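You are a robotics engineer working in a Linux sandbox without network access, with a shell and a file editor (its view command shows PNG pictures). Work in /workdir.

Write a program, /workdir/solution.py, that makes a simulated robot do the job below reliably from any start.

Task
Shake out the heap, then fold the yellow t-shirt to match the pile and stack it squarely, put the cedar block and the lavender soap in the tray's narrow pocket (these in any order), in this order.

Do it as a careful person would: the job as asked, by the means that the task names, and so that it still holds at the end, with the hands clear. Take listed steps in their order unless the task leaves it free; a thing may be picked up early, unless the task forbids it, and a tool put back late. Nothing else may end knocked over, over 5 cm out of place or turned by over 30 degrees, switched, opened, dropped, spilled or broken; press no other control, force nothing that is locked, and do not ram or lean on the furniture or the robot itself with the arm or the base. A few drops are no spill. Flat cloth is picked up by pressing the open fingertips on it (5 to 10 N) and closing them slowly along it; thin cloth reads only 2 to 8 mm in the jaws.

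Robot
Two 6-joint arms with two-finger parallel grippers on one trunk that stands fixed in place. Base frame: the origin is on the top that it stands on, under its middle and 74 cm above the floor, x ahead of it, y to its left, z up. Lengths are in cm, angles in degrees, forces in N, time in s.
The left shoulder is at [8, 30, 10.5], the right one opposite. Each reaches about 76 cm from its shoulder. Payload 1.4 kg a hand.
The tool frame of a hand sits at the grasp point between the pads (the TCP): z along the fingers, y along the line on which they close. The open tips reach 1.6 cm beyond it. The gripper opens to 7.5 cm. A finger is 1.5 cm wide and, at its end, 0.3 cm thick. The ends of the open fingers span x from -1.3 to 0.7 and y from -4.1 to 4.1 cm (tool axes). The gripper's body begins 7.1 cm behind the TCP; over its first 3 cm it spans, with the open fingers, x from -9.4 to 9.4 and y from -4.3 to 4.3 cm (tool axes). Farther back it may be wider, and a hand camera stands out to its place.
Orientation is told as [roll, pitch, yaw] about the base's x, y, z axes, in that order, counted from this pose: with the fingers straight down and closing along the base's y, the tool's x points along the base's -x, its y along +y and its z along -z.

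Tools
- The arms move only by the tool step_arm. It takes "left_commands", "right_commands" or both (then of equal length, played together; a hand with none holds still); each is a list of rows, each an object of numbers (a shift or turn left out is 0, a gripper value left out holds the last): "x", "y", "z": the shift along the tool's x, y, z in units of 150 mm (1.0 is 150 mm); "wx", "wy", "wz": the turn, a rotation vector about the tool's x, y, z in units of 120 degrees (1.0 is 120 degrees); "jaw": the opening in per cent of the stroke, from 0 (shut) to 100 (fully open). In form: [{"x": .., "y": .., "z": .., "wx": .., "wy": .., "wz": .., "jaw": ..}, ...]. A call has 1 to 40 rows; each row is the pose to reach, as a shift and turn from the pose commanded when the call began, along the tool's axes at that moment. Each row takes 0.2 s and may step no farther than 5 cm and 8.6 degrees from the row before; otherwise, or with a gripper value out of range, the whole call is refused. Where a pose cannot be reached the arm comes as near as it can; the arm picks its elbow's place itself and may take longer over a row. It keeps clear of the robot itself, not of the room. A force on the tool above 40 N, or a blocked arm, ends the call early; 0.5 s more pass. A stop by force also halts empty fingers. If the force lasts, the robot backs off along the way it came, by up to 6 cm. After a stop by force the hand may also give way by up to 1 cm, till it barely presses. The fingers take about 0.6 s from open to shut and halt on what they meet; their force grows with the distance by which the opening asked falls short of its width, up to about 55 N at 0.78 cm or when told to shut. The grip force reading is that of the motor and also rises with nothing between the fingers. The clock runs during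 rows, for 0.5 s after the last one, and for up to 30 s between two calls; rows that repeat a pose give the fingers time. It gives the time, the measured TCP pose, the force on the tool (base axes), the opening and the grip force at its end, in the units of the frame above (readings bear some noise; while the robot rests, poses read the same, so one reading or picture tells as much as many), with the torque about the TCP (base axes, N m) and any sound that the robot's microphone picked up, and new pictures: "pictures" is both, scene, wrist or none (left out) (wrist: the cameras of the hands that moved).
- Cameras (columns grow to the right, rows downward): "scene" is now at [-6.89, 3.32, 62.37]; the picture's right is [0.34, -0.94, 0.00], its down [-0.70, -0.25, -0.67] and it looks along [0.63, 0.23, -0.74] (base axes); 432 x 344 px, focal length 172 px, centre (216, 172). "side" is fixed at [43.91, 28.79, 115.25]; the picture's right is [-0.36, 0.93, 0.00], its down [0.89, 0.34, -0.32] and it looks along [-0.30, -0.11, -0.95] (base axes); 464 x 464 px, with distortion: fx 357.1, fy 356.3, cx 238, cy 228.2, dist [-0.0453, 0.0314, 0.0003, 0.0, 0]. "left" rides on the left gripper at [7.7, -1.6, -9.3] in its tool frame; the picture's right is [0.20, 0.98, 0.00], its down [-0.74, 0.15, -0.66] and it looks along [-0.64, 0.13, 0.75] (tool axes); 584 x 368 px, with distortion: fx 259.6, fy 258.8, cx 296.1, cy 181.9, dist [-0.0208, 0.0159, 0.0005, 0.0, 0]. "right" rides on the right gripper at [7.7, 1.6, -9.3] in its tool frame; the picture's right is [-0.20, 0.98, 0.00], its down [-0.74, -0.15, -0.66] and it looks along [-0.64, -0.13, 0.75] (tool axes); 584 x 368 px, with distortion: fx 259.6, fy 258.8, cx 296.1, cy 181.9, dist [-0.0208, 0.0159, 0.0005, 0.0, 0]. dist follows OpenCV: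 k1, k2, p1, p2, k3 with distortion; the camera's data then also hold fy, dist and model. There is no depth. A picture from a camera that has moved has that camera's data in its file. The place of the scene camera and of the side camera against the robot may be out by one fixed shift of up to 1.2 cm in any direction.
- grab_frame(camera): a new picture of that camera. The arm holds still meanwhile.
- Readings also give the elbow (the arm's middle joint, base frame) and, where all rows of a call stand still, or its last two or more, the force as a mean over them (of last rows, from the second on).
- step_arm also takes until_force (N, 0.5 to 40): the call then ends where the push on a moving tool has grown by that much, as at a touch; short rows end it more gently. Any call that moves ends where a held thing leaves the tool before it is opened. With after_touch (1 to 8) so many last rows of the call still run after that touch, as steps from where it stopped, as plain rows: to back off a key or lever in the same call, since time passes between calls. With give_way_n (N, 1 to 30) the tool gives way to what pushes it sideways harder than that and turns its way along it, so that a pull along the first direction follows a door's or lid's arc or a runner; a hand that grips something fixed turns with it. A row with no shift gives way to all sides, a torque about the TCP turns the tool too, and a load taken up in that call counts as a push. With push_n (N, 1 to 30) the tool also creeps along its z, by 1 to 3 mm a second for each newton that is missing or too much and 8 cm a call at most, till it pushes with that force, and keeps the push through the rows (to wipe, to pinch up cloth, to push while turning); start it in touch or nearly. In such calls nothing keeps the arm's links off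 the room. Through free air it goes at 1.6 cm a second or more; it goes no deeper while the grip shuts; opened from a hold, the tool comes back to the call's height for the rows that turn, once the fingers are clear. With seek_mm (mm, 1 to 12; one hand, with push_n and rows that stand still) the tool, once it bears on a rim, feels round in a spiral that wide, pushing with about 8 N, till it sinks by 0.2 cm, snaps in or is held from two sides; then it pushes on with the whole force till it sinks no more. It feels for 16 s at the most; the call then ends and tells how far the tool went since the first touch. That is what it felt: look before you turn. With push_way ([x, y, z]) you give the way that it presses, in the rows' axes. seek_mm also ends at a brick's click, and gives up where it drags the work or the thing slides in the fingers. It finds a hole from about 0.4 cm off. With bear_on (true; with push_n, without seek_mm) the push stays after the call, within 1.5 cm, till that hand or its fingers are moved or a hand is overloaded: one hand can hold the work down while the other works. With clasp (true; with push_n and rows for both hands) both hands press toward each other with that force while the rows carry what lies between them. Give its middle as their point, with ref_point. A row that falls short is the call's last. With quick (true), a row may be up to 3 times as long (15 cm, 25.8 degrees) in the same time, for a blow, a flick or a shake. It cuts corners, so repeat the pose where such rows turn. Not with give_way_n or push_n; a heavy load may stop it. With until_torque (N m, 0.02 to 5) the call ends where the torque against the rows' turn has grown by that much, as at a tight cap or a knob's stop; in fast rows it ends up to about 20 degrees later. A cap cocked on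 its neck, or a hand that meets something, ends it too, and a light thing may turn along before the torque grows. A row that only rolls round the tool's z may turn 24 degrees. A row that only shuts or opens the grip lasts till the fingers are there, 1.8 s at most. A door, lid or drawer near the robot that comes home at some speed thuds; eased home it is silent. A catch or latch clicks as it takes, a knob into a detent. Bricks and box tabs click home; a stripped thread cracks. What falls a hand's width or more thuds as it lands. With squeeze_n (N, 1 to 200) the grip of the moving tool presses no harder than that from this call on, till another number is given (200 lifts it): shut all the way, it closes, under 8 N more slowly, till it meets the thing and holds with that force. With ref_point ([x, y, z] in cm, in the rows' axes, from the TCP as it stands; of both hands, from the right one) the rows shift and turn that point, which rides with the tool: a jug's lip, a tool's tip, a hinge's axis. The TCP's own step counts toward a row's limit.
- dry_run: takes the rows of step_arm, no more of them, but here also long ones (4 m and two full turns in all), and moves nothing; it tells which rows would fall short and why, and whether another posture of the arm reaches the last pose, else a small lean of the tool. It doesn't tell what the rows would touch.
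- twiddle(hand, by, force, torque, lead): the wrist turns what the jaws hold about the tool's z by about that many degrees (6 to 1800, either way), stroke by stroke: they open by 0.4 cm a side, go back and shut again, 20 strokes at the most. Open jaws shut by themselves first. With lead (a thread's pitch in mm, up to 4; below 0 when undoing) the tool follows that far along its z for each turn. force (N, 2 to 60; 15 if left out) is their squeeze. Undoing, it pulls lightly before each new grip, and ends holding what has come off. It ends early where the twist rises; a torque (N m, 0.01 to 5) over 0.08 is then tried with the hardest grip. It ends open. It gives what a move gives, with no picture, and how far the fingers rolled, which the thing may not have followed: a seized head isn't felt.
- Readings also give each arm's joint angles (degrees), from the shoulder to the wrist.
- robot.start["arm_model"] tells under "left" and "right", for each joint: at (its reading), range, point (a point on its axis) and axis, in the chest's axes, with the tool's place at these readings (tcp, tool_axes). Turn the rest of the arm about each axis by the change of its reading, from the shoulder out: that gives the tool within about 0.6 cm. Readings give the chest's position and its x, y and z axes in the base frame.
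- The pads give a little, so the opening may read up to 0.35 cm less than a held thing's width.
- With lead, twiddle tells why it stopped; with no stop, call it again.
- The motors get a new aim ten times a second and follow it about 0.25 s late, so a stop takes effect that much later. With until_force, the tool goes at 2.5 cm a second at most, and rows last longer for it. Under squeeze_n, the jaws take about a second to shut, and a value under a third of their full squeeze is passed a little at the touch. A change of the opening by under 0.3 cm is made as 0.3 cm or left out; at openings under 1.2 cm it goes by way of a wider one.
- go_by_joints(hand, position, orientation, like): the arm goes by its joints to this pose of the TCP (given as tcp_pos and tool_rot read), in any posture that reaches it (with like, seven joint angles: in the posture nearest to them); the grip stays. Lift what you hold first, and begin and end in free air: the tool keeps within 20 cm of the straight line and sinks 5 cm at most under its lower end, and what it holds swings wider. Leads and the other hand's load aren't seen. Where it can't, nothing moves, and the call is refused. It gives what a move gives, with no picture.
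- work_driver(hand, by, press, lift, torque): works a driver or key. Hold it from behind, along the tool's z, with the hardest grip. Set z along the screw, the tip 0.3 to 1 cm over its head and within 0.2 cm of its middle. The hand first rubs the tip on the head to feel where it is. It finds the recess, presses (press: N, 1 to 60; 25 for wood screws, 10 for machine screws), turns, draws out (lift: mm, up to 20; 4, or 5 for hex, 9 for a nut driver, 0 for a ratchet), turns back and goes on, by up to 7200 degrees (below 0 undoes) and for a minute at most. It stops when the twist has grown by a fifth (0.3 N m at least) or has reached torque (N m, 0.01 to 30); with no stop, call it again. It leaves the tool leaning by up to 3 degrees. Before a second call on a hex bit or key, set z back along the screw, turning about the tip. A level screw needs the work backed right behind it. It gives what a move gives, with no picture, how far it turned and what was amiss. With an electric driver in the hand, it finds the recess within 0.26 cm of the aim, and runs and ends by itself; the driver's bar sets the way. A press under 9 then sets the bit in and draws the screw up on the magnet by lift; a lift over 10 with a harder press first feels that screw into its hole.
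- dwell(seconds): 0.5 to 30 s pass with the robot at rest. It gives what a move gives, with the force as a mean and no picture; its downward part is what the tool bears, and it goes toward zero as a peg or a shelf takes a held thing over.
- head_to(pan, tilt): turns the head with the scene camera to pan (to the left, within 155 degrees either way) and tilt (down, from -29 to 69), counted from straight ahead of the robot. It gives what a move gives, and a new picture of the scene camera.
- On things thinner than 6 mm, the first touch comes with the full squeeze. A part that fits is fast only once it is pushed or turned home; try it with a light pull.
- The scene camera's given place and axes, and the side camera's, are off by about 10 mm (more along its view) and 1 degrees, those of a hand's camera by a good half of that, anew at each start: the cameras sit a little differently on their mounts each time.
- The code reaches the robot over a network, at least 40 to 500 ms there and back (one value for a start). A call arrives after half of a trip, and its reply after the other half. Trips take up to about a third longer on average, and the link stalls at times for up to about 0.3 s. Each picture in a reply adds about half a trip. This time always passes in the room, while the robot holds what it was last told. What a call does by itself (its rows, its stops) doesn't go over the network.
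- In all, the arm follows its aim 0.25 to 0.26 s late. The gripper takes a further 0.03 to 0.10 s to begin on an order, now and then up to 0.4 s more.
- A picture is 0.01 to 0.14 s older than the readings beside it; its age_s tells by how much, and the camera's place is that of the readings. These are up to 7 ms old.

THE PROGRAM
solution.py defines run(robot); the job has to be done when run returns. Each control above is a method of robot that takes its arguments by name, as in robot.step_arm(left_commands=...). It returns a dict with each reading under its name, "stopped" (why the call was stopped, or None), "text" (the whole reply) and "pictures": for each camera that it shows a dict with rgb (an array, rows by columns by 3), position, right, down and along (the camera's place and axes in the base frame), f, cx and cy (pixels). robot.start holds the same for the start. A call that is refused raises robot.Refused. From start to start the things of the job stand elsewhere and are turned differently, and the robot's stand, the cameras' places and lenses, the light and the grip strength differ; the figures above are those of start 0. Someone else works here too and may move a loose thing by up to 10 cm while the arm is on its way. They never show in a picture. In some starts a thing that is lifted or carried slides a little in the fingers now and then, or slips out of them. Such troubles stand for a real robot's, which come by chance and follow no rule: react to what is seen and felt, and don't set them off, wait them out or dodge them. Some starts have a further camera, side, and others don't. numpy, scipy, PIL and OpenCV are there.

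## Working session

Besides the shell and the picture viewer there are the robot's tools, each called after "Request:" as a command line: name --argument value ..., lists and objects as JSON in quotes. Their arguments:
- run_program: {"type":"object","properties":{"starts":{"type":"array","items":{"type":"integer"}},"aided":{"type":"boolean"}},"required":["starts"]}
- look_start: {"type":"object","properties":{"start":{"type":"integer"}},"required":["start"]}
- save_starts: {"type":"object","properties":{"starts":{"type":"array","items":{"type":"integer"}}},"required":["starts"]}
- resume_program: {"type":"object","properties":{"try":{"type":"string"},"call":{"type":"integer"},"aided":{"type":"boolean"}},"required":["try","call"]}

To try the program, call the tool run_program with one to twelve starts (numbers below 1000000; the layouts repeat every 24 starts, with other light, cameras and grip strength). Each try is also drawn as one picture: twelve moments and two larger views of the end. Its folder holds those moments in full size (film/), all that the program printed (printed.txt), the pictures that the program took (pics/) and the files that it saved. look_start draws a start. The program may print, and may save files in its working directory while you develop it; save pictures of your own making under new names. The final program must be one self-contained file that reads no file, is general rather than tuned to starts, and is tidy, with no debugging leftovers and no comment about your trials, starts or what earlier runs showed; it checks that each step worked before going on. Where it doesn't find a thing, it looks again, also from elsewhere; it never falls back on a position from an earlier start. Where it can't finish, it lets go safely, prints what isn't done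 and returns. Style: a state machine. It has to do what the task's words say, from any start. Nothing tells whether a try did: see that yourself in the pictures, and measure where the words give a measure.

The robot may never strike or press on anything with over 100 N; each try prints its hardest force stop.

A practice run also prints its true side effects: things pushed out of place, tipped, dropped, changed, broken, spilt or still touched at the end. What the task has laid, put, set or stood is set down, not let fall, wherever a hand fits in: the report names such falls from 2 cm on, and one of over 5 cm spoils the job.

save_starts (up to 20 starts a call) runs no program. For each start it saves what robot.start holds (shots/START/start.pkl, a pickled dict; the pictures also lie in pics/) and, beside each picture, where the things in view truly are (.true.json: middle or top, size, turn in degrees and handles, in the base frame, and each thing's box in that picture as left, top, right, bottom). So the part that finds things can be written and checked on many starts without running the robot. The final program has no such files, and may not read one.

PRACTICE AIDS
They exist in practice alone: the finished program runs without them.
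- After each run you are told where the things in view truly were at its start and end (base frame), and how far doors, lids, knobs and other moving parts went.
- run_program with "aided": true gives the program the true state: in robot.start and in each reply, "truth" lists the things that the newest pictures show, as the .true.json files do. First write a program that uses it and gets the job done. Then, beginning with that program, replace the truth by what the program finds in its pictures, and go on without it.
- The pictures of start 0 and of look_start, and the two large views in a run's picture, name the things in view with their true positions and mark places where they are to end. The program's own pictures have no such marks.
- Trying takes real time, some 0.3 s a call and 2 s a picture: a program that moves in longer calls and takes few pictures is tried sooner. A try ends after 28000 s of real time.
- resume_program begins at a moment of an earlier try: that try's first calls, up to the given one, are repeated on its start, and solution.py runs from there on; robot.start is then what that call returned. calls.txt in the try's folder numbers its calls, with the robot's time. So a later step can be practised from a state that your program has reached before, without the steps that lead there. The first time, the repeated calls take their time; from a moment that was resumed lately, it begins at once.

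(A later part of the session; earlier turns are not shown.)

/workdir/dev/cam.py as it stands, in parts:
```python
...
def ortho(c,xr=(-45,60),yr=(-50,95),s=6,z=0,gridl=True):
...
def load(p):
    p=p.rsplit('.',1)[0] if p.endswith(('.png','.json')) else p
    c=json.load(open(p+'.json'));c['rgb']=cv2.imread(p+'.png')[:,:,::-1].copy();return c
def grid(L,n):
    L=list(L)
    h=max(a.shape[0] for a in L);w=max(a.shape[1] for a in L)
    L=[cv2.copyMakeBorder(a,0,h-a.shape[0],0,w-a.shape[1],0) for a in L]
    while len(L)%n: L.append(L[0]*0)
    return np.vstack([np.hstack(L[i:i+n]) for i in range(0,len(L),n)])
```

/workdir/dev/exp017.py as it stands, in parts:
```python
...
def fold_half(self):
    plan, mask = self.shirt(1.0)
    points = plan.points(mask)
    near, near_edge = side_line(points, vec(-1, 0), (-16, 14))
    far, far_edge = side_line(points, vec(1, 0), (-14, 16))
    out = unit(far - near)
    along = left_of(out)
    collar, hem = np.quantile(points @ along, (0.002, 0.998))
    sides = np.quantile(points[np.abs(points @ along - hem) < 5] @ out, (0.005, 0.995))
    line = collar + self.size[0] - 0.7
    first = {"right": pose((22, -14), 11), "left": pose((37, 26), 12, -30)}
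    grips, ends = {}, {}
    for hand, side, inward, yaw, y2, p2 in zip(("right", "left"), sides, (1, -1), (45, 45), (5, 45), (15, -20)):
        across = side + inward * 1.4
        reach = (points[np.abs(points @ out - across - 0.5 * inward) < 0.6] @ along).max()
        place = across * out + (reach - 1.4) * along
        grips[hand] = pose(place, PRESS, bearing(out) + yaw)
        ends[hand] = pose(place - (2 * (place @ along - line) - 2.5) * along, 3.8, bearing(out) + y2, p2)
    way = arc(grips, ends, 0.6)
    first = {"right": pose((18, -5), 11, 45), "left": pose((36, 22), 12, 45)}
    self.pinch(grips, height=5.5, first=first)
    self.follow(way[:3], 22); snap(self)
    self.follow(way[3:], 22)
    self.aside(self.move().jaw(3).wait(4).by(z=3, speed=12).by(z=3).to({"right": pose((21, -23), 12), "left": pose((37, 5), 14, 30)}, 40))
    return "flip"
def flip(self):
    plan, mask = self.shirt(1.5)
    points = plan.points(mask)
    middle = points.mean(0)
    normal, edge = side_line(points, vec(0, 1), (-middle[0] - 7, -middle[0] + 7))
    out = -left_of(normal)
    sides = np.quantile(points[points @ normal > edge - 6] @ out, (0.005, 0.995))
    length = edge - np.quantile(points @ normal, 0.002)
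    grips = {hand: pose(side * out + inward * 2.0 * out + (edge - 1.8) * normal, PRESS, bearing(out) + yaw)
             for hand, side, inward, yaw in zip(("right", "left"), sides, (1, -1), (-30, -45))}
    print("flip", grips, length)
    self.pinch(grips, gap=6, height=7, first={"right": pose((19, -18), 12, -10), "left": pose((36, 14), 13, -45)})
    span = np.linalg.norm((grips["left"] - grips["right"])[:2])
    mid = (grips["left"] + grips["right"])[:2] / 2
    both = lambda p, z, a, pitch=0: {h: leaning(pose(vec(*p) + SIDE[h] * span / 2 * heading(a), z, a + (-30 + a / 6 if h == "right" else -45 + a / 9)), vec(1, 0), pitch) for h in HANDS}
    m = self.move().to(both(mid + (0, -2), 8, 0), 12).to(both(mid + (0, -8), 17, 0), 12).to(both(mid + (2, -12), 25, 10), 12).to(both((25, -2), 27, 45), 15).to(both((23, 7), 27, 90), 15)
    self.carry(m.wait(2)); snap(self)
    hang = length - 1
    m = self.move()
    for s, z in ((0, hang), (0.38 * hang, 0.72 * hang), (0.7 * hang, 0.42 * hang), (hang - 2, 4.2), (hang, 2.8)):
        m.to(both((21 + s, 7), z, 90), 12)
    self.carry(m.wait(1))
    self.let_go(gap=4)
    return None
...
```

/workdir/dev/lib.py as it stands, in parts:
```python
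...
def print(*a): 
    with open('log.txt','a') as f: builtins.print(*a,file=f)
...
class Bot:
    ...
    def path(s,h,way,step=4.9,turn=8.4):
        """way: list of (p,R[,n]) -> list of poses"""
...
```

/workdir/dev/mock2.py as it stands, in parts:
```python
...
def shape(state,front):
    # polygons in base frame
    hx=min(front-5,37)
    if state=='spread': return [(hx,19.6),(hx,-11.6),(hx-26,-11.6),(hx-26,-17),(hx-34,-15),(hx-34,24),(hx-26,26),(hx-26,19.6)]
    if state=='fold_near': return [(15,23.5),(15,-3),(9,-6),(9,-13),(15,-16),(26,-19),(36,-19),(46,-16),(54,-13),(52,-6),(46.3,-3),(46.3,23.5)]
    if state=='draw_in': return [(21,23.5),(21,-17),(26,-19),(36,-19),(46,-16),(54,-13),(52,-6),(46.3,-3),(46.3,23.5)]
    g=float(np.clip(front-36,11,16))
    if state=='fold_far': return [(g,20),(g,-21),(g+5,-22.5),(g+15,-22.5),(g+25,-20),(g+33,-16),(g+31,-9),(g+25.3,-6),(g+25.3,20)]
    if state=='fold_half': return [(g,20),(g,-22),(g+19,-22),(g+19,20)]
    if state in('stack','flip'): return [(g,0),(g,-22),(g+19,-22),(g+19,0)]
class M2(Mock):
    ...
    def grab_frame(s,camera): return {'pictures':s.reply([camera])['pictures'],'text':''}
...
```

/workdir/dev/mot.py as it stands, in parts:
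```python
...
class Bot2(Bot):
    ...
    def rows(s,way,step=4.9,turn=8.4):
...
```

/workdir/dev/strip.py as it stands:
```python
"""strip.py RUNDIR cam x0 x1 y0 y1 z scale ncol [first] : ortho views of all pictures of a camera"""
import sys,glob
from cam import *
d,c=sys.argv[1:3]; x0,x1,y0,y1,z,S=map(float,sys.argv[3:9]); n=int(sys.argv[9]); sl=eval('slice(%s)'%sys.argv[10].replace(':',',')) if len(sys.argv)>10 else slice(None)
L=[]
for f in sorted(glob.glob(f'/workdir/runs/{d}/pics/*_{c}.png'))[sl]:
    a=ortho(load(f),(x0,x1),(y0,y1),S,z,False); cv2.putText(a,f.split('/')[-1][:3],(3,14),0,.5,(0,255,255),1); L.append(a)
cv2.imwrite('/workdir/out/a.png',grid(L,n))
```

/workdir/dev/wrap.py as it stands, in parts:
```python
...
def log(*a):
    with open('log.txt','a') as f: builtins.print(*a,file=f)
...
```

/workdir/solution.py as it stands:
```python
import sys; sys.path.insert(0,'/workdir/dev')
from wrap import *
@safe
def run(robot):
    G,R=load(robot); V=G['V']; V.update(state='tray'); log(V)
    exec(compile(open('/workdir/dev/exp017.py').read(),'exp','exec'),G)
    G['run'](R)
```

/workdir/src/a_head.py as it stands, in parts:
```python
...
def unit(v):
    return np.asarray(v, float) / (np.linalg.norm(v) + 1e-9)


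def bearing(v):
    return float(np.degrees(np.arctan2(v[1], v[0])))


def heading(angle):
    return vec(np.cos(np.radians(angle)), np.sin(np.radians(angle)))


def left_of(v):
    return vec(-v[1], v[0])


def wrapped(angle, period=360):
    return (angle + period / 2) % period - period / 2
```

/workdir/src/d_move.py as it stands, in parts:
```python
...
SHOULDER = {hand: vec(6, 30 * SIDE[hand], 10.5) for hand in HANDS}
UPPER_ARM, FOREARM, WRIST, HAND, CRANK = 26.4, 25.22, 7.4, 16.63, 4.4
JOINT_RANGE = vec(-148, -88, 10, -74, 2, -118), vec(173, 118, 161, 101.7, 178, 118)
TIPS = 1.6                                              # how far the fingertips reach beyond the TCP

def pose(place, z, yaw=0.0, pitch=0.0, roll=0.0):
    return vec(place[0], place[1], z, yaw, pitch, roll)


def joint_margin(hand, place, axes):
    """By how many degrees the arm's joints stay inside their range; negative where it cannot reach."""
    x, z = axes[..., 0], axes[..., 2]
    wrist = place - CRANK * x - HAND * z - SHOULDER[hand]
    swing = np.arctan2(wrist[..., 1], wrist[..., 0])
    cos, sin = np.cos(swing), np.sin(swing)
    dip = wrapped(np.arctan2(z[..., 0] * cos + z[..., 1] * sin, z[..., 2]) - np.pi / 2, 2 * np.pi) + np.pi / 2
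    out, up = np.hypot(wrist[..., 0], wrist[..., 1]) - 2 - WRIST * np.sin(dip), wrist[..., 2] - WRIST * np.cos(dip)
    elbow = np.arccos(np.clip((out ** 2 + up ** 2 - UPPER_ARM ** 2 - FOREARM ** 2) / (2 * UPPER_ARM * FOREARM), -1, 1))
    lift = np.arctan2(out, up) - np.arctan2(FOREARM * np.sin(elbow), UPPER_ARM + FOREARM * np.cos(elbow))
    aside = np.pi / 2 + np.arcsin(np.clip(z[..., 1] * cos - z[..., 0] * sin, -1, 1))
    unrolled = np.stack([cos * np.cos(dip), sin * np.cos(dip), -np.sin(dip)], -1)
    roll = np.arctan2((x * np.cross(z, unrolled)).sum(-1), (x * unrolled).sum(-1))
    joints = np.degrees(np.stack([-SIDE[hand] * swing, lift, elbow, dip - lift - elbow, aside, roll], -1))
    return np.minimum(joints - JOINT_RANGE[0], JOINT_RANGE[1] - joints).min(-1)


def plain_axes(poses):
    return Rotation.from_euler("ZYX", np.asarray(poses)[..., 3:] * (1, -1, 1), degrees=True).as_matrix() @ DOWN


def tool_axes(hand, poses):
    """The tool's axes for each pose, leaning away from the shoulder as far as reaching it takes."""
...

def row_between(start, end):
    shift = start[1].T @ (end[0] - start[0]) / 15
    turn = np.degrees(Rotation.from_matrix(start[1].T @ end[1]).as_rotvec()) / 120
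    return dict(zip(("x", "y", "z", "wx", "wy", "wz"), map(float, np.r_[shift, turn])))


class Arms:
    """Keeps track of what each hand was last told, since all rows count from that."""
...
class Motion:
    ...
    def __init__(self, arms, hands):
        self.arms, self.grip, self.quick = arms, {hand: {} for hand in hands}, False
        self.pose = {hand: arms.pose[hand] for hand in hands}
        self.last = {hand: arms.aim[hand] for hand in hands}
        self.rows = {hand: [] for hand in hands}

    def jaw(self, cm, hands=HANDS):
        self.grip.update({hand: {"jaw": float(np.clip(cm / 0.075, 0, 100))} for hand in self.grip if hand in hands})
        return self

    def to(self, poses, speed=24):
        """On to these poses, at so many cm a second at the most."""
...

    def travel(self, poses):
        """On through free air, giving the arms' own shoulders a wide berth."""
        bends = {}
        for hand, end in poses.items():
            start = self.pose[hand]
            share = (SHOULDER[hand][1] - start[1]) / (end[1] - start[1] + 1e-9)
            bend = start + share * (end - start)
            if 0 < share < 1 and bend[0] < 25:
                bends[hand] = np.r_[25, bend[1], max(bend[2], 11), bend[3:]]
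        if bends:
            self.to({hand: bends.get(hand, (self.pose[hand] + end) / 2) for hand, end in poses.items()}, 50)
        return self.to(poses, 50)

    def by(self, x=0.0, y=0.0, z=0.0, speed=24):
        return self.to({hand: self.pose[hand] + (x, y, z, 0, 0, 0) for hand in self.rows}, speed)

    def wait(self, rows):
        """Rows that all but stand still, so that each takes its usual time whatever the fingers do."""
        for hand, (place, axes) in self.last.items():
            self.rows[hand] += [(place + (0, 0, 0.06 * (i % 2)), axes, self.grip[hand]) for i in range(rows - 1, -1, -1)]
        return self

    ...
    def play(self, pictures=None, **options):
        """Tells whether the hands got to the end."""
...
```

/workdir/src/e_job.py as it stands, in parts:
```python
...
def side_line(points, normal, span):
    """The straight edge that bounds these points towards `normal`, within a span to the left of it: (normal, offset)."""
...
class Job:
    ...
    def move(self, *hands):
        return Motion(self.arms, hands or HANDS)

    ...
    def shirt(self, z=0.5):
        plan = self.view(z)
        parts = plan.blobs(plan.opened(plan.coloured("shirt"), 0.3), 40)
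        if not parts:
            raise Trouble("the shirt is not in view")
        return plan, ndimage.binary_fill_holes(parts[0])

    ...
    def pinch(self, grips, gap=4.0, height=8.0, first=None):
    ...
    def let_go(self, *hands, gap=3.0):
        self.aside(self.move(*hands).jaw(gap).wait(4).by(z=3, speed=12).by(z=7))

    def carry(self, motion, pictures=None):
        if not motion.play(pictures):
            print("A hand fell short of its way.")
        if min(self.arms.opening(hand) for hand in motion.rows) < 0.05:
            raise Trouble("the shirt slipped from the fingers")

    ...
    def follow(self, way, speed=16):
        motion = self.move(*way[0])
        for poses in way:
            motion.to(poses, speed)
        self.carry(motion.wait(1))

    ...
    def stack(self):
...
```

```bash
cd /workdir; python3 - <<'E'
s=open('src/d_move.py').read()
a=s.index('def joint_margin('); b=s.index('def plain_axes(')
s=s[:a]+'''def posture(hand, place, axes):
    """The six joint angles, in radians, that bring the tool to a place with these axes."""
    x, z = axes[..., 0], axes[..., 2]
    wrist = place - CRANK * x - HAND * z - SHOULDER[hand]
    swing = np.arctan2(wrist[..., 1], wrist[..., 0])
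    cos, sin = np.cos(swing), np.sin(swing)
    dip = wrapped(np.arctan2(z[..., 0] * cos + z[..., 1] * sin, z[..., 2]) - np.pi / 2, 2 * np.pi) + np.pi / 2
    out, up = np.hypot(wrist[..., 0], wrist[..., 1]) - 2 - WRIST * np.sin(dip), wrist[..., 2] - WRIST * np.cos(dip)
    elbow = np.arccos(np.clip((out ** 2 + up ** 2 - UPPER_ARM ** 2 - FOREARM ** 2) / (2 * UPPER_ARM * FOREARM), -1, 1))
    lift = np.arctan2(out, up) - np.arctan2(FOREARM * np.sin(elbow), UPPER_ARM + FOREARM * np.cos(elbow))
    aside = np.pi / 2 + np.arcsin(np.clip(z[..., 1] * cos - z[..., 0] * sin, -1, 1))
    unrolled = np.stack([cos * np.cos(dip), sin * np.cos(dip), -np.sin(dip)], -1)
    roll = np.arctan2((x * np.cross(z, unrolled)).sum(-1), (x * unrolled).sum(-1))
    return np.stack([swing, lift, elbow, dip - lift - elbow, aside, roll], -1)


def joint_margin(hand, place, axes):
    """By how many degrees the arm's joints stay inside their range; negative where it cannot reach."""
    joints = np.degrees(posture(hand, place, axes)) * (-SIDE[hand], 1, 1, 1, 1, 1)
    return np.minimum(joints - JOINT_RANGE[0], JOINT_RANGE[1] - joints).min(-1)


def bulk(hand, places, axes):
    """The arm's body as balls (x, y, z, radius), from its base to its fingers, for each of several poses."""
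    swing, lift, elbow, bend = posture(hand, places, axes).T[:4, :, None]
    way = lambda angle: np.c_[np.sin(angle) * np.cos(swing), np.sin(angle) * np.sin(swing), np.cos(angle)]
    root = SHOULDER[hand] + 2 * way(0 * lift + np.pi / 2)
    knee = root + UPPER_ARM * way(lift)
    hump, cuff = knee + 5 * way(lift + elbow - np.pi / 2), knee + FOREARM * way(lift + elbow)
    wrist = cuff + WRIST * way(lift + elbow + bend)
    links = [(0 * root + SHOULDER[hand] - (0, 0, 7), root, 4.6, 2), (root + 5 * way(lift), knee - 4 * way(lift), 3.3, 5),
             (knee, hump + 2 * way(lift + elbow), 4.8, 2), (hump + 6 * way(lift + elbow), cuff, 3.7, 5),
             (wrist, wrist + 7 * way(lift + elbow + bend - np.pi / 2), 3.6, 3)]
    balls = [np.c_[a + share * (b - a), np.full(len(a), radius)] for a, b, radius, count in links
             for share in np.linspace(0, 1, count)]
    balls += [np.c_[places + axes @ ball[:3], np.full(len(places), ball[3])] for ball in HAND_BULK]
    return np.stack(balls, 1)


def room(first, second):
    """The least gap between two sets of balls."""
    apart = np.linalg.norm(first[..., :, None, :3] - second[..., None, :, :3], axis=-1)
    return (apart - first[..., :, None, 3] - second[..., None, :, 3]).min((-1, -2))


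'''+s[b:]
s=s.replace('''TIPS = 1.6 ''','''HAND_BULK = np.array([(-4.4, 0, -13.5, 3.5), (-4.4, 0, -10.5, 3.6), (-4.4, 2, -8.3, 3), (-4.4, -2, -8.3, 3),
                      (-6.9, 0, -8.3, 2.8), (-1.9, 0, -8.3, 2.8), (-2.5, 0, -5, 2.8), (-0.8, 0, -1.5, 2.2),
                      (2, 0, -9.2, 1.3), (5, 0, -9.5, 1.3), (8.4, 0, -9.7, 2.4)])
POLE = np.array([(0, 0, z, 3.0) for z in range(0, 60, 4)])
TIPS = 1.6 ''')
a=s.index('def row_between(')
s=s[:a]+'''def crowding(poses):
    """For each of several poses of the hands, how far they are from having ample room and reach."""
    bodies, short = [], 0
    for hand, trials in poses.items():
        axes = tool_axes(hand, trials)
        bodies.append(bulk(hand, trials[:, :3], axes))
        own = np.minimum(room(bodies[-1][:, 14:], bodies[-1][:, :7]), room(bodies[-1], POLE))
        short = short + np.maximum(3 - own, 0) + np.maximum(2 - joint_margin(hand, trials[:, :3], axes), 0)
    return short + (np.maximum(3.5 - room(*bodies), 0) if len(bodies) > 1 else 0)


def eased(poses, before=None, stiffness=(1, 1, 1)):
    """These poses, turned just enough to give the arms room; `before` is how the previous ones were turned."""
    chance = np.random.default_rng(0)
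    before = np.zeros((len(poses), 3)) if before is None else before
    turns, wanted = before, np.array(list(poses.values()))
    for spread in (15, 12, 8, 5, 3):
        trials = turns + spread * chance.normal(size=(48, len(poses), 3)) / stiffness
        trials[0], trials[1], trials[2] = turns, 0, turns / 2
        tried = wanted + np.concatenate([0 * trials, trials], -1)
        effort = ((trials * stiffness) ** 2 + (trials - before) ** 2).sum((1, 2)) / 900
        turns = trials[(effort + crowding(dict(zip(poses, tried.swapaxes(0, 1)))) ** 2).argmin()]
    return dict(zip(poses, wanted + np.c_[0 * turns, turns])), turns


'''+s[a:]
s=s.replace('''    def travel(self, poses):''','''    def ease(self, poses, speed=24):
        """On to these poses in short legs, the hands turning as far as it takes to keep clear of the robot."""
        starts = {hand: self.pose[hand] - np.r_[0, 0, 0, turn] for hand, turn in zip(self.rows, self.turns)}
        legs = int(max(np.linalg.norm(poses[hand][:3] - starts[hand][:3]) for hand in starts) / 5) + 1
        for share in np.arange(1, legs + 1) / legs:
            leg, self.turns = eased({hand: start + share * (poses[hand] - start) for hand, start in starts.items()}, self.turns)
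            self.to(leg, speed)
        return self

    def travel(self, poses):''')
s=s.replace('''        self.rows = {hand: [] for hand in hands}
''','''        self.rows = {hand: [] for hand in hands}
        self.turns = np.zeros((len(hands), 3))
''')
open('src/d_move.py','w').write(s)
s=open('src/e_job.py').read()
s=s.replace('''        for poses in way:
            motion.to(poses, speed)
        self.carry''','''        for poses in way:
            motion.ease(poses, speed)
        self.carry''')
open('src/e_job.py','w').write(s)
s=open('dev/exp017.py').read()
s=s.replace('(1, -1), (-30, -45))}','(1, -1), (-40, -50))}').replace('a + (-30 + a / 6 if h == "right" else -45 + a / 9)','a + (-40 - a / 6 if h == "right" else -50 - a / 9)')
s=s.replace('    self.pinch(grips, gap=6','    grips = eased(grips, stiffness=(1, 1, 6))[0]; print(grips)\n    self.pinch(grips, gap=6')
a=s.index('    m = self.move().to(both(mid'); b=s.index('    self.let_go(gap=4)')
s=s[:a]+s[a:b].replace('.to(','.ease(')+s[b:]
s=s.replace('self.let_go(gap=4)','self.aside(self.move().jaw(4).wait(4).by(z=3, speed=12).by(z=3).ease({"left": pose((38, 26), 12, 10), "right": pose((38, -8), 12, 10)}))')
s=s.replace('.by(z=3).to({"right": pose((21, -23), 12), "left": pose((37, 5), 14, 30)}, 40))','.by(z=3).ease({"right": pose((21, -23), 12), "left": pose((37, 5), 14, 30)}, 24))')
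s=s.replace('first = {"right": pose((18, -5), 11, 45), "left": pose((36, 22), 12, 45)}','first = {"right": pose((18, -5), 9, 45), "left": pose((33, 18), 9, 45)}')
s=s.replace('{"right": pose((19, -18), 12, -10), "left": pose((36, 14), 13, -45)}','{"right": pose((17, -18), 10, -10), "left": pose((34, 8), 10, -50)}')
open('dev/exp017.py','w').write(s)
E
time python3 dev/mock2.py 2 | cut -c1-200;  grep -v shirt /tmp/mock_start2/log.txt | cut -c1-200 | tail -19
```

```text
mock time 48.5
   gap (3.4, 2, 'upper', 'wrist')
[17] step fold_half/follow/carry t=22.3 real=1 | l [33.5,1.8,13.1] [0,10,46] F[0,0,0] o0.5 g50 | r [17.3,1.6,13.1] [0,-8,26] F[0,-1,0] o0.5 g50
   gap (3.7, 1, 'camera', 'rail')
[20] step fold_half/follow/carry t=24.4 real=1 | l [33.7,-15.1,3.8] [-1,20,45] F[0,0,0] o0.5 g50 | r [17.5,-15.2,3.8] [0,-15,6] F[0,-1,0] o0.5 g50
   gap (2.8, 8, 'camera', 'wrist')
[21] step fold_half/aside t=28.7 real=2 | l [24.0,42.0,15.0] [0,0,0] F[0,0,0] o3.0 g50 | r [24.0,-42.0,15.0] [0,0,0] F[0,-1,0] o3.0 g50
flip {'right': array([ 17.41703496,  -2.16507223,   0.7       , -37.1328598 ,
         0.        ,   0.        ]), 'left': array([ 32.45056414,  -1.41215028,   0.7       , -47.1328598 ,
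         0.        ,   0.        ])} 21.837935243850037
{'right': array([ 17.41703496,  -2.16507223,   0.7       , -35.06819295,
         5.91342968,   1.12494766]), 'left': array([ 32.45056414,  -1.41215028,   0.7       , -49.42030005,
         4.17664282,   0.73440772])}
   gap (3.4, 5, 'camera', 'wrist')
[23] step flip/pinch t=32.8 real=2 | l [32.4,-1.4,0.7] [1,-4,-49] F[0,0,0] o0.5 g50 | r [17.4,-2.2,0.7] [1,-6,-35] F[0,-1,0] o0.5 g50
   gap (2.6, 11, 'wrist', 'wrist')
[24] step flip/carry t=39.9 real=3 | l [23.0,14.5,27.0] [-24,-7,32] F[0,0,0] o0.5 g50 | r [23.0,-0.5,27.0] [11,-22,33] F[0,-1,0] o0.5 g50
   gap (3.3, 5, 'wrist', 'wrist')
[27] step flip/carry t=44.8 real=3 | l [41.8,14.5,2.8] [-5,6,28] F[0,0,0] o0.5 g50 | r [41.8,-0.5,2.8] [4,-1,31] F[0,-1,0] o0.5 g50
[28] step flip/aside t=48.5 real=3 | l [24.0,42.0,15.0] [0,0,0] F[0,0,0] o4.0 g50 | r [24.0,-42.0,15.0] [0,0,0] F[0,-1,0] o4.0 g50
real	0m3.756s
user	0m3.739s
sys	0m0.162s
```

Request:
resume_program --try "015_start196" --call 71 --aided true

```text
start 196: the program ran to its end; ended at 227 s after 29 calls; force stops 0; side effects: none; picture: runs/018_start196/film.png
truly, at the start (base frame, cm): yellow t-shirt middle [24.5, 0.6, 3.2], its own corners (two of the hem, then the upper outer ends) [[31.5, 4.3, 0.1], [25.3, 0.6, 0.1], [15.9, 7.5, 0.1], [32.7, -4.1, 0.1]], the middle of its top edge [16.0, -0.8, 0.5], 21% lying open; cedar block middle [32.2, -18.3, 1.0], turned 82.0 degrees; tray's narrow pocket top [9.9, 58.2, 0.4], turned 90.0 degrees; lavender soap middle [24.0, -23.9, 1.0], turned 102.0 degrees; folded t-shirt middle [27.5, 58.3, 3.6], turned 90.0 degrees; folded t-shirt middle [26.7, 58.2, 1.5], turned 89.0 degrees; drawer tray middle [24.1, 58.1, 1.3],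 turned 90.0 degrees
truly, at the end (base frame, cm): yellow t-shirt middle [35.6, 7.1, 1.7], its own corners (two of the hem, then the upper outer ends) [[32.8, 0.2, 0.1], [29.1, 12.7, 0.1], [30.6, 6.6, 0.5], [29.7, 6.0, 1.6]], the middle of its top edge [25.4, 6.1, 0.2], 26% lying open; cedar block middle [36.2, -34.8, 1.0], turned 93.0 degrees; tray's narrow pocket top [12.8, 56.8, 0.4], turned 87.0 degrees; lavender soap middle [26.2, -35.0, 1.0], turned 109.0 degrees; folded t-shirt middle [30.4, 56.1, 3.6], turned 87.0 degrees; folded t-shirt middle [29.6, 56.2, 1.5], turned 86.0 degrees; drawer tray middle [27.0, 56.0, 1.3], turned 87.0 degrees
```

```bash
cd /workdir; cut -c1-230 runs/018_start196/log.txt | tail -n +6; cd dev; python3 strip.py 018_start196 side 2 48 -32 76 2 4.5 3
```

```text
[5] step tray t=166.3 real=9 | l [31.8,45.5,9.7] [-1,1,0] F[0,1,-2] o2.6 g0
   shirt [[[17.6,15.5,0.6],[24.5,17.3,1.5],[16.4,-16.1,2.3],[23.3,-17.4,0.7]],'neck',[21.6,-24.8,0.2],'open',0.51,'top',3.0]
[7] step tray t=170.2 real=16 | l [32.1,45.4,2.8] [0,-1,2] F[2,1,5] o0.49 g55
   shirt [[[17.6,15.5,0.6],[24.5,17.3,1.5],[16.4,-16.1,2.3],[23.3,-17.4,0.7]],'neck',[21.6,-24.8,0.2],'open',0.51,'top',3.0]
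[9] step tray t=173.7 real=23 | l [34.5,42.7,2.8] [-1,2,0] F[-6,2,1] o0.48 g55
[10] step tray t=174.8 real=27 | l [34.5,42.7,2.8] [-1,2,0] F[-5,1,1] o0.48 g55
   shirt [[[17.6,15.5,0.6],[24.5,17.3,1.5],[16.4,-16.1,2.3],[23.3,-17.4,0.7]],'neck',[21.6,-24.8,0.2],'open',0.51,'top',3.0]
[12] step tray t=177.8 real=33 | l [35.8,42.6,10.9] [0,1,0] F[-3,0,-3] o2.58 g0
   shirt [[[17.6,15.5,0.6],[24.5,17.3,1.5],[16.4,-16.1,2.3],[23.3,-17.4,0.7]],'neck',[21.6,-24.8,0.2],'open',0.51,'top',3.0]
[14] step tray/aside t=179.8 real=36 | l [24.3,42.2,15.1] [0,0,0] F[1,-1,1] o2.58 g0
   shirt [[[17.6,15.5,0.6],[24.5,17.3,1.5],[16.4,-16.1,2.3],[23.3,-17.4,0.7]],'neck',[21.6,-24.8,0.2],'open',0.51,'top',3.0]
   gap (-0.7, 6, 'camera', 'rail')
[16] step fold_half/pinch t=189.8 real=115 | l [27.9,16.2,2.1] [0,1,46] F[0,1,11] o0.39 g14 | r [13.5,15.1,2.6] [0,-1,46] F[2,3,8] o0.41 g55
   gap (3.2, 0, 'camera', 'rail')
[17] step fold_half/follow/carry t=192.7 real=144 | l [28.4,-1.0,13.5] [4,15,47] F[-4,3,-2] o0.38 g14 | r [13.6,-1.5,13.0] [-1,-5,32] F[1,2,1] o0.39 g55
   shirt [[[17.5,-0.7,10.2],[25.7,-0.4,11.1],[16.7,-15.5,2.3],[23.6,-16.8,0.7]],'neck',[22.1,-24.3,0.2],'open',0.32,'top',13.3]
   gap (3.3, 4, 'camera', 'rail')
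[20] step fold_half/follow/carry t=196.4 real=183 | l [28.9,-18.7,4.3] [0,19,47] F[3,-3,2] o0.38 g14 | r [14.0,-18.4,4.1] [0,-20,3] F[1,1,4] o0.39 g55
   gap (3.0, 6, 'camera', 'rail')
[21] step fold_half/aside t=201.5 real=218 | l [24.3,42.3,15.1] [1,0,0] F[1,1,1] o2.98 g0 | r [23.9,-42.0,15.0] [-1,0,0] F[0,0,-1] o3.0 g0
   shirt [[[18.3,-20.4,3.7],[25.3,-18.9,4.5],[16.5,-16.1,1.4],[23.5,-16.9,0.7]],'neck',[22.0,-24.3,0.2],'open',0.26,'top',5.8]
flip {'right': array([ 13.61199856,  -6.14099884,   0.7       , -41.92794769,
         0.        ,   0.        ]), 'left': array([ 28.23099022,  -6.63309955,   0.7       , -51.92794769,
         0.        ,   0.        ])} 19.930114638194407
{'right': array([ 13.61199856,  -6.14099884,   0.7       , -46.96906424,
        -0.36887915,  -0.60336204]), 'left': array([ 28.23099022,  -6.63309955,   0.7       , -55.45185259,
         7.01457302,  -0.37675234])}
   gap (3.5, 5, 'camera', 'wrist')
[23] step flip/pinch t=207.7 real=281 | l [27.9,-6.7,2.6] [-1,-8,-56] F[-2,2,6] o0.46 g55 | r [14.4,-4.7,2.6] [3,2,-47] F[1,-2,13] o0.69 g31
   gap (3.1, 2, 'camera', 'wrist')
[24] step flip/carry t=216.0 real=421 | l [23.2,13.8,27.4] [-25,-8,30] F[1,-2,2] o0.43 g54 | r [22.9,0.0,27.1] [13,-23,32] F[-1,0,-2] o0.6 g27
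   shirt [[[29.6,1.1,13.8],[30.0,12.9,8.5],[29.0,4.1,15.5],[24.3,7.9,14.7]],'neck',[25.9,6.1,8.2],'open',0.12,'top',28.1]
   gap (3.4, 6, 'wrist', 'wrist')
[27] step flip/carry t=221.8 real=498 | l [39.7,13.6,3.5] [-6,8,30] F[-3,-1,1] o0.42 g55 | r [39.3,0.5,4.0] [0,-7,37] F[-5,-2,2] o0.55 g55
[28] step flip/aside t=226.5 real=542 | l [24.3,41.9,15.2] [0,0,0] F[2,0,0] o4.02 g0 | r [24.3,-42.4,15.0] [-1,0,0] F[2,0,0] o4.05 g0
   shirt [[[32.8,0.2,0.1],[29.1,12.7,0.1],[30.6,6.6,0.5],[29.7,6.0,1.6]],'neck',[25.4,6.1,0.2],'open',0.26,'top',5.1]
```

View /workdir/out/a.png

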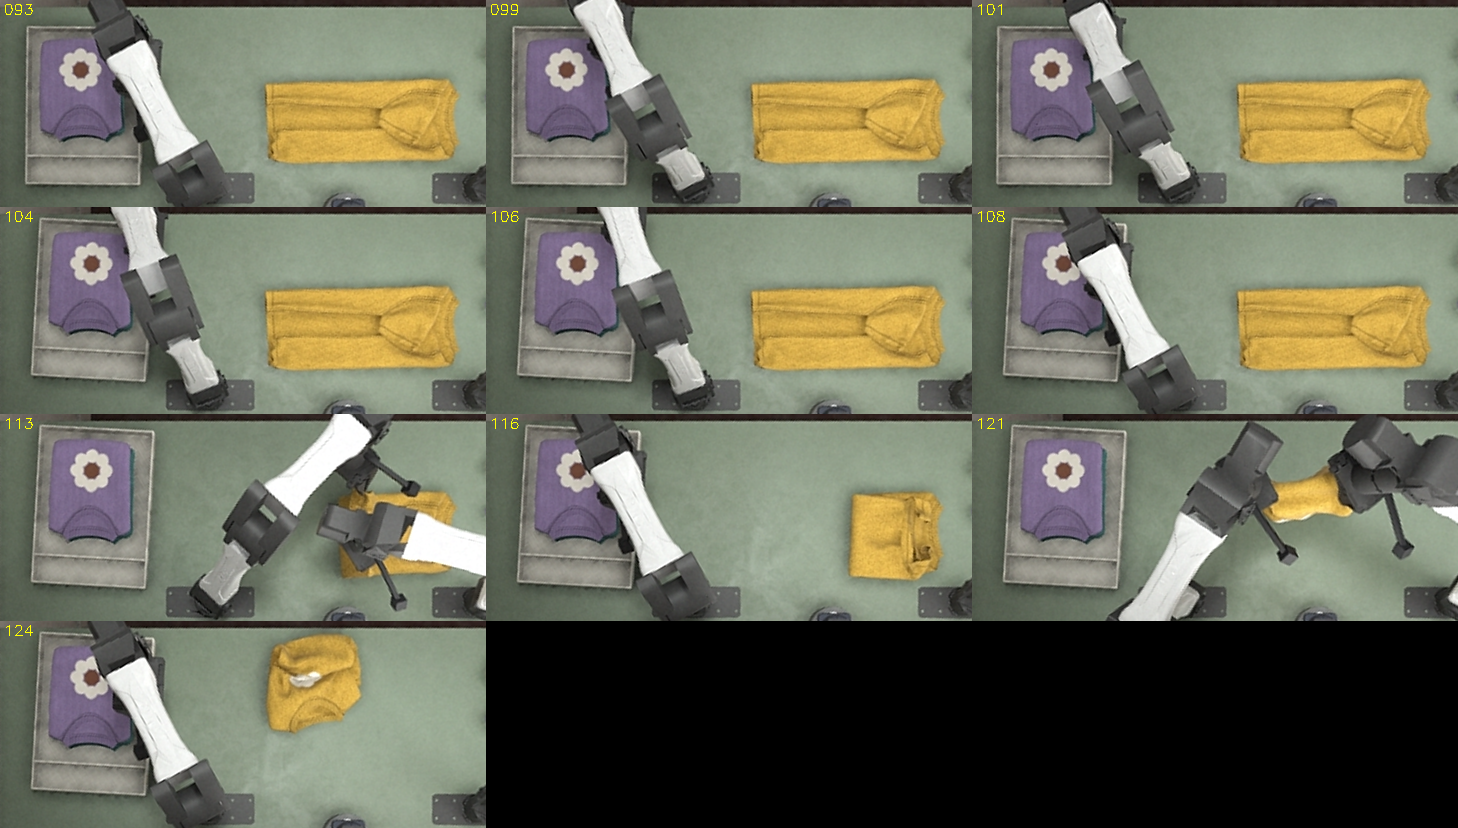

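```bash
cd /workdir/dev; ls ../runs/018_start196/pics | grep png | tail -12 | tr '\n' ' '; python3 - <<'E'
from cam import *
d='../runs/018_start196/pics/'
L=[ortho(load(d+'116_side.png'),(6,36),(-30,0),16,2,False),ortho(load(d+'124_side.png'),(18,48),(-8,22),16,2,False)]
import glob
S=sorted(glob.glob(d+'*_scene.png'))
L.append(cv2.resize(cv2.imread(S[-4])[130:250,200:320],None,fx=4,fy=4,interpolation=cv2.INTER_CUBIC))
L.append(cv2.resize(cv2.imread(S[-3])[140:260,200:320],None,fx=4,fy=4,interpolation=cv2.INTER_CUBIC))
L.append(cv2.resize(cv2.imread(S[-2])[100:220,140:260],None,fx=4,fy=4,interpolation=cv2.INTER_CUBIC))
L.append(cv2.resize(cv2.imread(S[-1])[110:230,140:260],None,fx=4,fy=4,interpolation=cv2.INTER_CUBIC))
cv2.imwrite('../out/a.png',grid(L,3))
E
```

```text
105_scene.png 106_side.png 107_scene.png 108_side.png 112_scene.png 113_side.png 115_scene.png 116_side.png 120_scene.png 121_side.png 123_scene.png 124_side.png 
```

View /workdir/out/a.png

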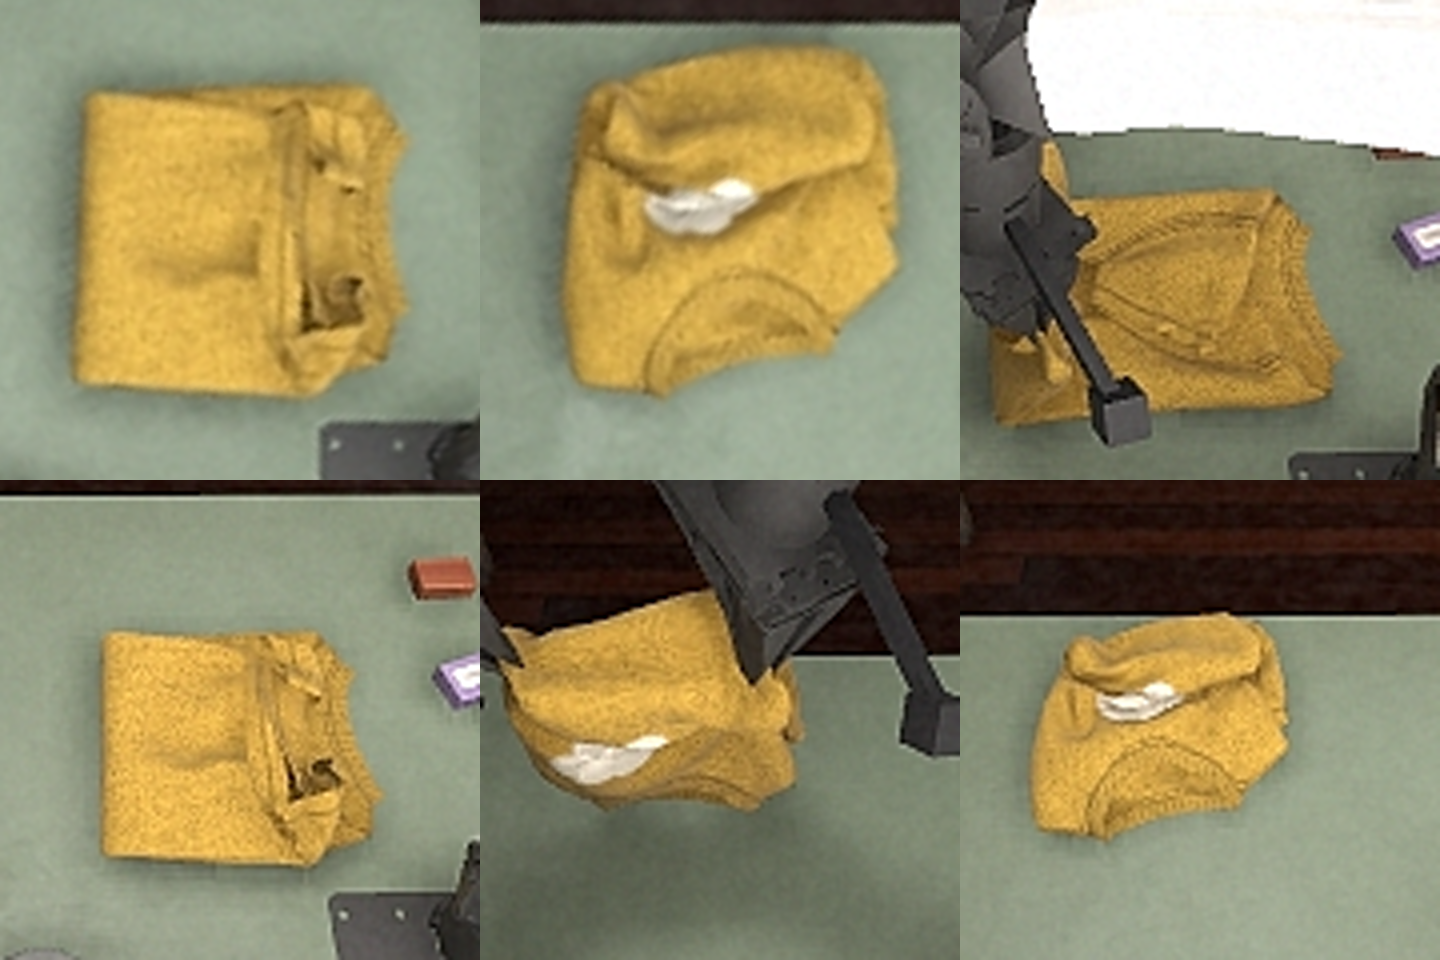

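```bash
cd /workdir
cat > dev/gapcheck.py <<'E'
_step=Arms.step
def step(self, rows, **o):
    n=len(next(iter(rows.values())))
    B=[bulk(h,*(map(np.array,zip(*[r[:2] for r in rows[h]])) if h in rows else (np.tile(self.aim[h][0],(n,1)),np.tile(self.aim[h][1],(n,1,1))))) for h in HANDS]
    g=room(*B); own=np.minimum(*[np.minimum(room(b[:,14:],b[:,:7]),room(b,POLE)) for b in B])
    if g.min()<2.5 or own.min()<1.5: print('   gap %.1f row %d own %.1f row %d of %d'%(g.min(),g.argmin(),own.min(),own.argmin(),n))
    return _step(self,rows,**o)
Arms.step=step
E
cat > dev/exp019.py <<'E'
def snap(self):
    self.robot.grab_frame(camera="scene")
def fold_half(self):
    plan, mask = self.shirt(1.0)
    points = plan.points(mask)
    near, near_edge = side_line(points, vec(-1, 0), (-16, 14))
    far, far_edge = side_line(points, vec(1, 0), (-14, 16))
    out = unit(far - near)
    along = left_of(out)
    collar, hem = np.quantile(points @ along, (0.002, 0.998))
    sides = np.quantile(points[np.abs(points @ along - hem) < 5] @ out, (0.005, 0.995))
    line = collar + self.size[0] - 0.7
    grips, ends = {}, {}
    for hand, side, inward, yaw, p1, y2, p2 in zip(("left", "right"), sides[::-1], (-1, 1), (20, 15), (-22, 5), (15, 0), (-22, 18)):
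        across = side + inward * 1.4
        reach = (points[np.abs(points @ out - across - 0.5 * inward) < 0.6] @ along).max()
        place = across * out + (reach - 0.9) * along
        grips[hand] = pose(place, PRESS, bearing(out) + yaw, p1)
        ends[hand] = pose(place - (2 * (place @ along - line) - 3.5) * along, 3.9, bearing(out) + y2, p2, 20 * (hand == "right"))
    grips = eased(grips, stiffness=(2, 1, 6))[0]
    for g in grips.values():
        g[:2] -= TIPS * np.sin(np.radians(g[4])) * heading(g[3])
    print({h: g.round(1) for h, g in grips.items()})
    way = arc(grips, ends, 0.7)
    first = {"right": grips["right"] + (3, -12, 6, 0, 0, 0), "left": grips["left"] + (6, 6, 6, 0, 0, 0)}
    self.pinch(grips, gap=3.6, height=4.5, first=first)
    self.follow(way, 22); snap(self)
    m = self.move().jaw(2.5).wait(3).by(y=-4, z=-0.3, speed=10).by(z=4)
    self.aside(m.ease({"right": pose((20, -24), 12), "left": pose((37, 5), 14, 30)}, 24))
    return "flip"
def flip(self):
    plan, mask = self.shirt(1.5)
    points = plan.points(mask)
    middle = points.mean(0)
    normal, edge = side_line(points, vec(0, 1), (-middle[0] - 7, -middle[0] + 7))
    out = -left_of(normal)
    sides = np.quantile(points[points @ normal > edge - 6] @ out, (0.005, 0.995))
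    length = edge - np.quantile(points @ normal, 0.002)
    gap, roll = 6.0, 22
    grips = {hand: pose(side * out + inward * 1.8 * out + (edge - 1.4) * normal, 1.7, bearing(out) + yaw, pitch, -roll)
             for hand, side, inward, yaw, pitch in zip(("left", "right"), sides[::-1], (-1, 1), (-20, -20), (-15, 15))}
    grips = eased(grips, stiffness=(2, 1, 3))[0]
    for g in grips.values():
        g[:2] -= TIPS * np.sin(np.radians(g[4])) * heading(g[3])
    print("flip", {h: g.round(1) for h, g in grips.items()}, length)
    up = lambda dz: {hand: grip + (0, 0.3 * dz, dz, 0, 0, 0) for hand, grip in grips.items()}
    m = self.move().jaw(gap).travel({"right": up(7)["right"] + (3, -10, 0, 0, 0, 0), "left": up(7)["left"] + (5, 12, 0, 0, 0, 0)})
    m.to(up(6)).wait(1).to(up(3)).to(up(1.3)).to(grips).wait(2).jaw(0).by(z=-0.5).by(z=-0.5).wait(4).play()
    span = np.linalg.norm((grips["left"] - grips["right"])[:2]) + 0.8
    mid = (grips["left"] + grips["right"])[:2] / 2
    both = lambda p, z, a, lean=0: {h: pose(vec(*p) + SIDE[h] * span / 2 * heading(a), z, a - 25, -12 * SIDE[h], lean) for h in HANDS}
    m = self.move().ease(both(mid + (0, -2), 8, 0, -15), 12).ease(both(mid + (1, -8), 17, 0), 15).ease(both(mid + (3, -10), 25, 10), 15).ease(both((25, -2), 27, 45), 15).ease(both((19, 5), 26, 90), 15)
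    self.carry(m.wait(2)); snap(self)
    hang = length - 1
    m = self.move()
    for s, z in ((18, hang + 1), (25, 0.85 * hang), (32, 0.55 * hang), (38, 5.5), (42, 3.6)):
        m.ease(both((s, 5), z, 90, 0 if s < 30 else 15), 12)
    self.carry(m.wait(1)); snap(self)
    self.aside(self.move().jaw(4).wait(3).by(x=3.5, z=0.5, speed=10).by(z=5).ease({"left": pose((38, 26), 12, 10), "right": pose((38, -8), 12, 10)}))
    return None
Job.fold_half, Job.flip = fold_half, flip
E
cat > solution.py <<'E'
import sys; sys.path.insert(0,'/workdir/dev')
from wrap import *
@safe
def run(robot):
    G,R=load(robot); V=G['V']; V.update(state='fold_half'); log(V)
    for f in ('gapcheck','exp019'): exec(compile(open('/workdir/dev/%s.py'%f).read(),f,'exec'),G)
    G['run'](R)
E
sed -i "s/g=float(np.clip(front-36,11,16))/g=float(os.environ.get('GX',np.clip(front-36,11,16))); dy=float(os.environ.get('DY',0))/; s/return \[(g,20),(g,-22),(g+19,-22),(g+19,20)\]/return [(g,20+dy),(g,-22+dy),(g+18,-22+dy),(g+18,20+dy)]/" dev/mock2.py
GX=12 DY=-3.6 python3 dev/mock2.py 2 | cut -c1-200;  grep -v shirt /tmp/mock_start2/log.txt | cut -c1-200 | tail -n +6
```

```text
mock time 45.1
{'left': array([ 29.1,  15.7,   0.7,  25. , -29.4,   0.3]), 'right': array([13.2, 15.4,  0.7,  5.5, -2.3,  2.9])}
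   gap 1.1 row 7 own 3.2 row 5 of 19
[5] step fold_half/pinch t=10.4 real=1 | l [29.0,15.7,0.7] [0,29,25] F[0,0,0] o0.5 g50 | r [13.2,15.4,0.7] [3,2,6] F[0,-1,0] o0.5 g50
   gap 2.8 row 0 own -1.4 row 14 of 25
[6] step fold_half/follow/carry t=16.1 real=1 | l [28.5,-18.4,3.9] [-21,25,7] F[0,0,0] o0.5 g50 | r [13.3,-18.6,3.9] [8,-20,-2] F[0,-1,0] o0.5 g50
   gap 3.2 row 9 own -0.8 row 5 of 24
[9] step fold_half/aside t=21.6 real=1 | l [24.0,42.0,15.0] [0,0,0] F[0,0,0] o2.5 g50 | r [24.0,-42.0,15.0] [0,0,0] F[0,-1,0] o2.5 g50
flip {'left': array([ 29.2,  -1.2,   1.7, -16. , -21.3, -21.8]), 'right': array([ 12.6,  -1.5,   1.7, -26.8,  24. , -22.8])} 21.819205157475228
   gap 3.7 row 12 own 1.0 row 5 of 20
[11] step flip t=26.3 real=2 | l [29.2,-1.2,0.7] [-22,21,-16] F[0,0,0] o0.5 g50 | r [12.6,-1.5,0.7] [-23,-24,-27] F[0,-1,0] o0.5 g50
   gap 1.0 row 3 own 1.0 row 21 of 40
[12] step flip/carry t=35.0 real=2 | l [19.0,13.7,26.0] [-23,22,58] F[0,0,0] o0.5 g50 | r [19.0,-3.7,26.0] [0,-22,65] F[0,-1,0] o0.5 g50
[13] step flip/carry t=36.1 real=2 | l [19.0,13.7,26.0] [-23,22,58] F[0,0,0] o0.5 g50 | r [19.0,-3.7,26.0] [0,-22,65] F[0,-1,0] o0.5 g50
[16] step flip/carry t=40.2 real=2 | l [42.0,13.7,3.6] [13,13,65] F[0,0,0] o0.5 g50 | r [42.0,-3.7,3.6] [15,-12,65] F[0,-1,0] o0.5 g50
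[19] step flip/aside t=45.1 real=3 | l [24.0,42.0,15.0] [0,0,0] F[0,0,0] o4.0 g50 | r [24.0,-42.0,15.0] [0,0,0] F[0,-1,0] o4.0 g50
```

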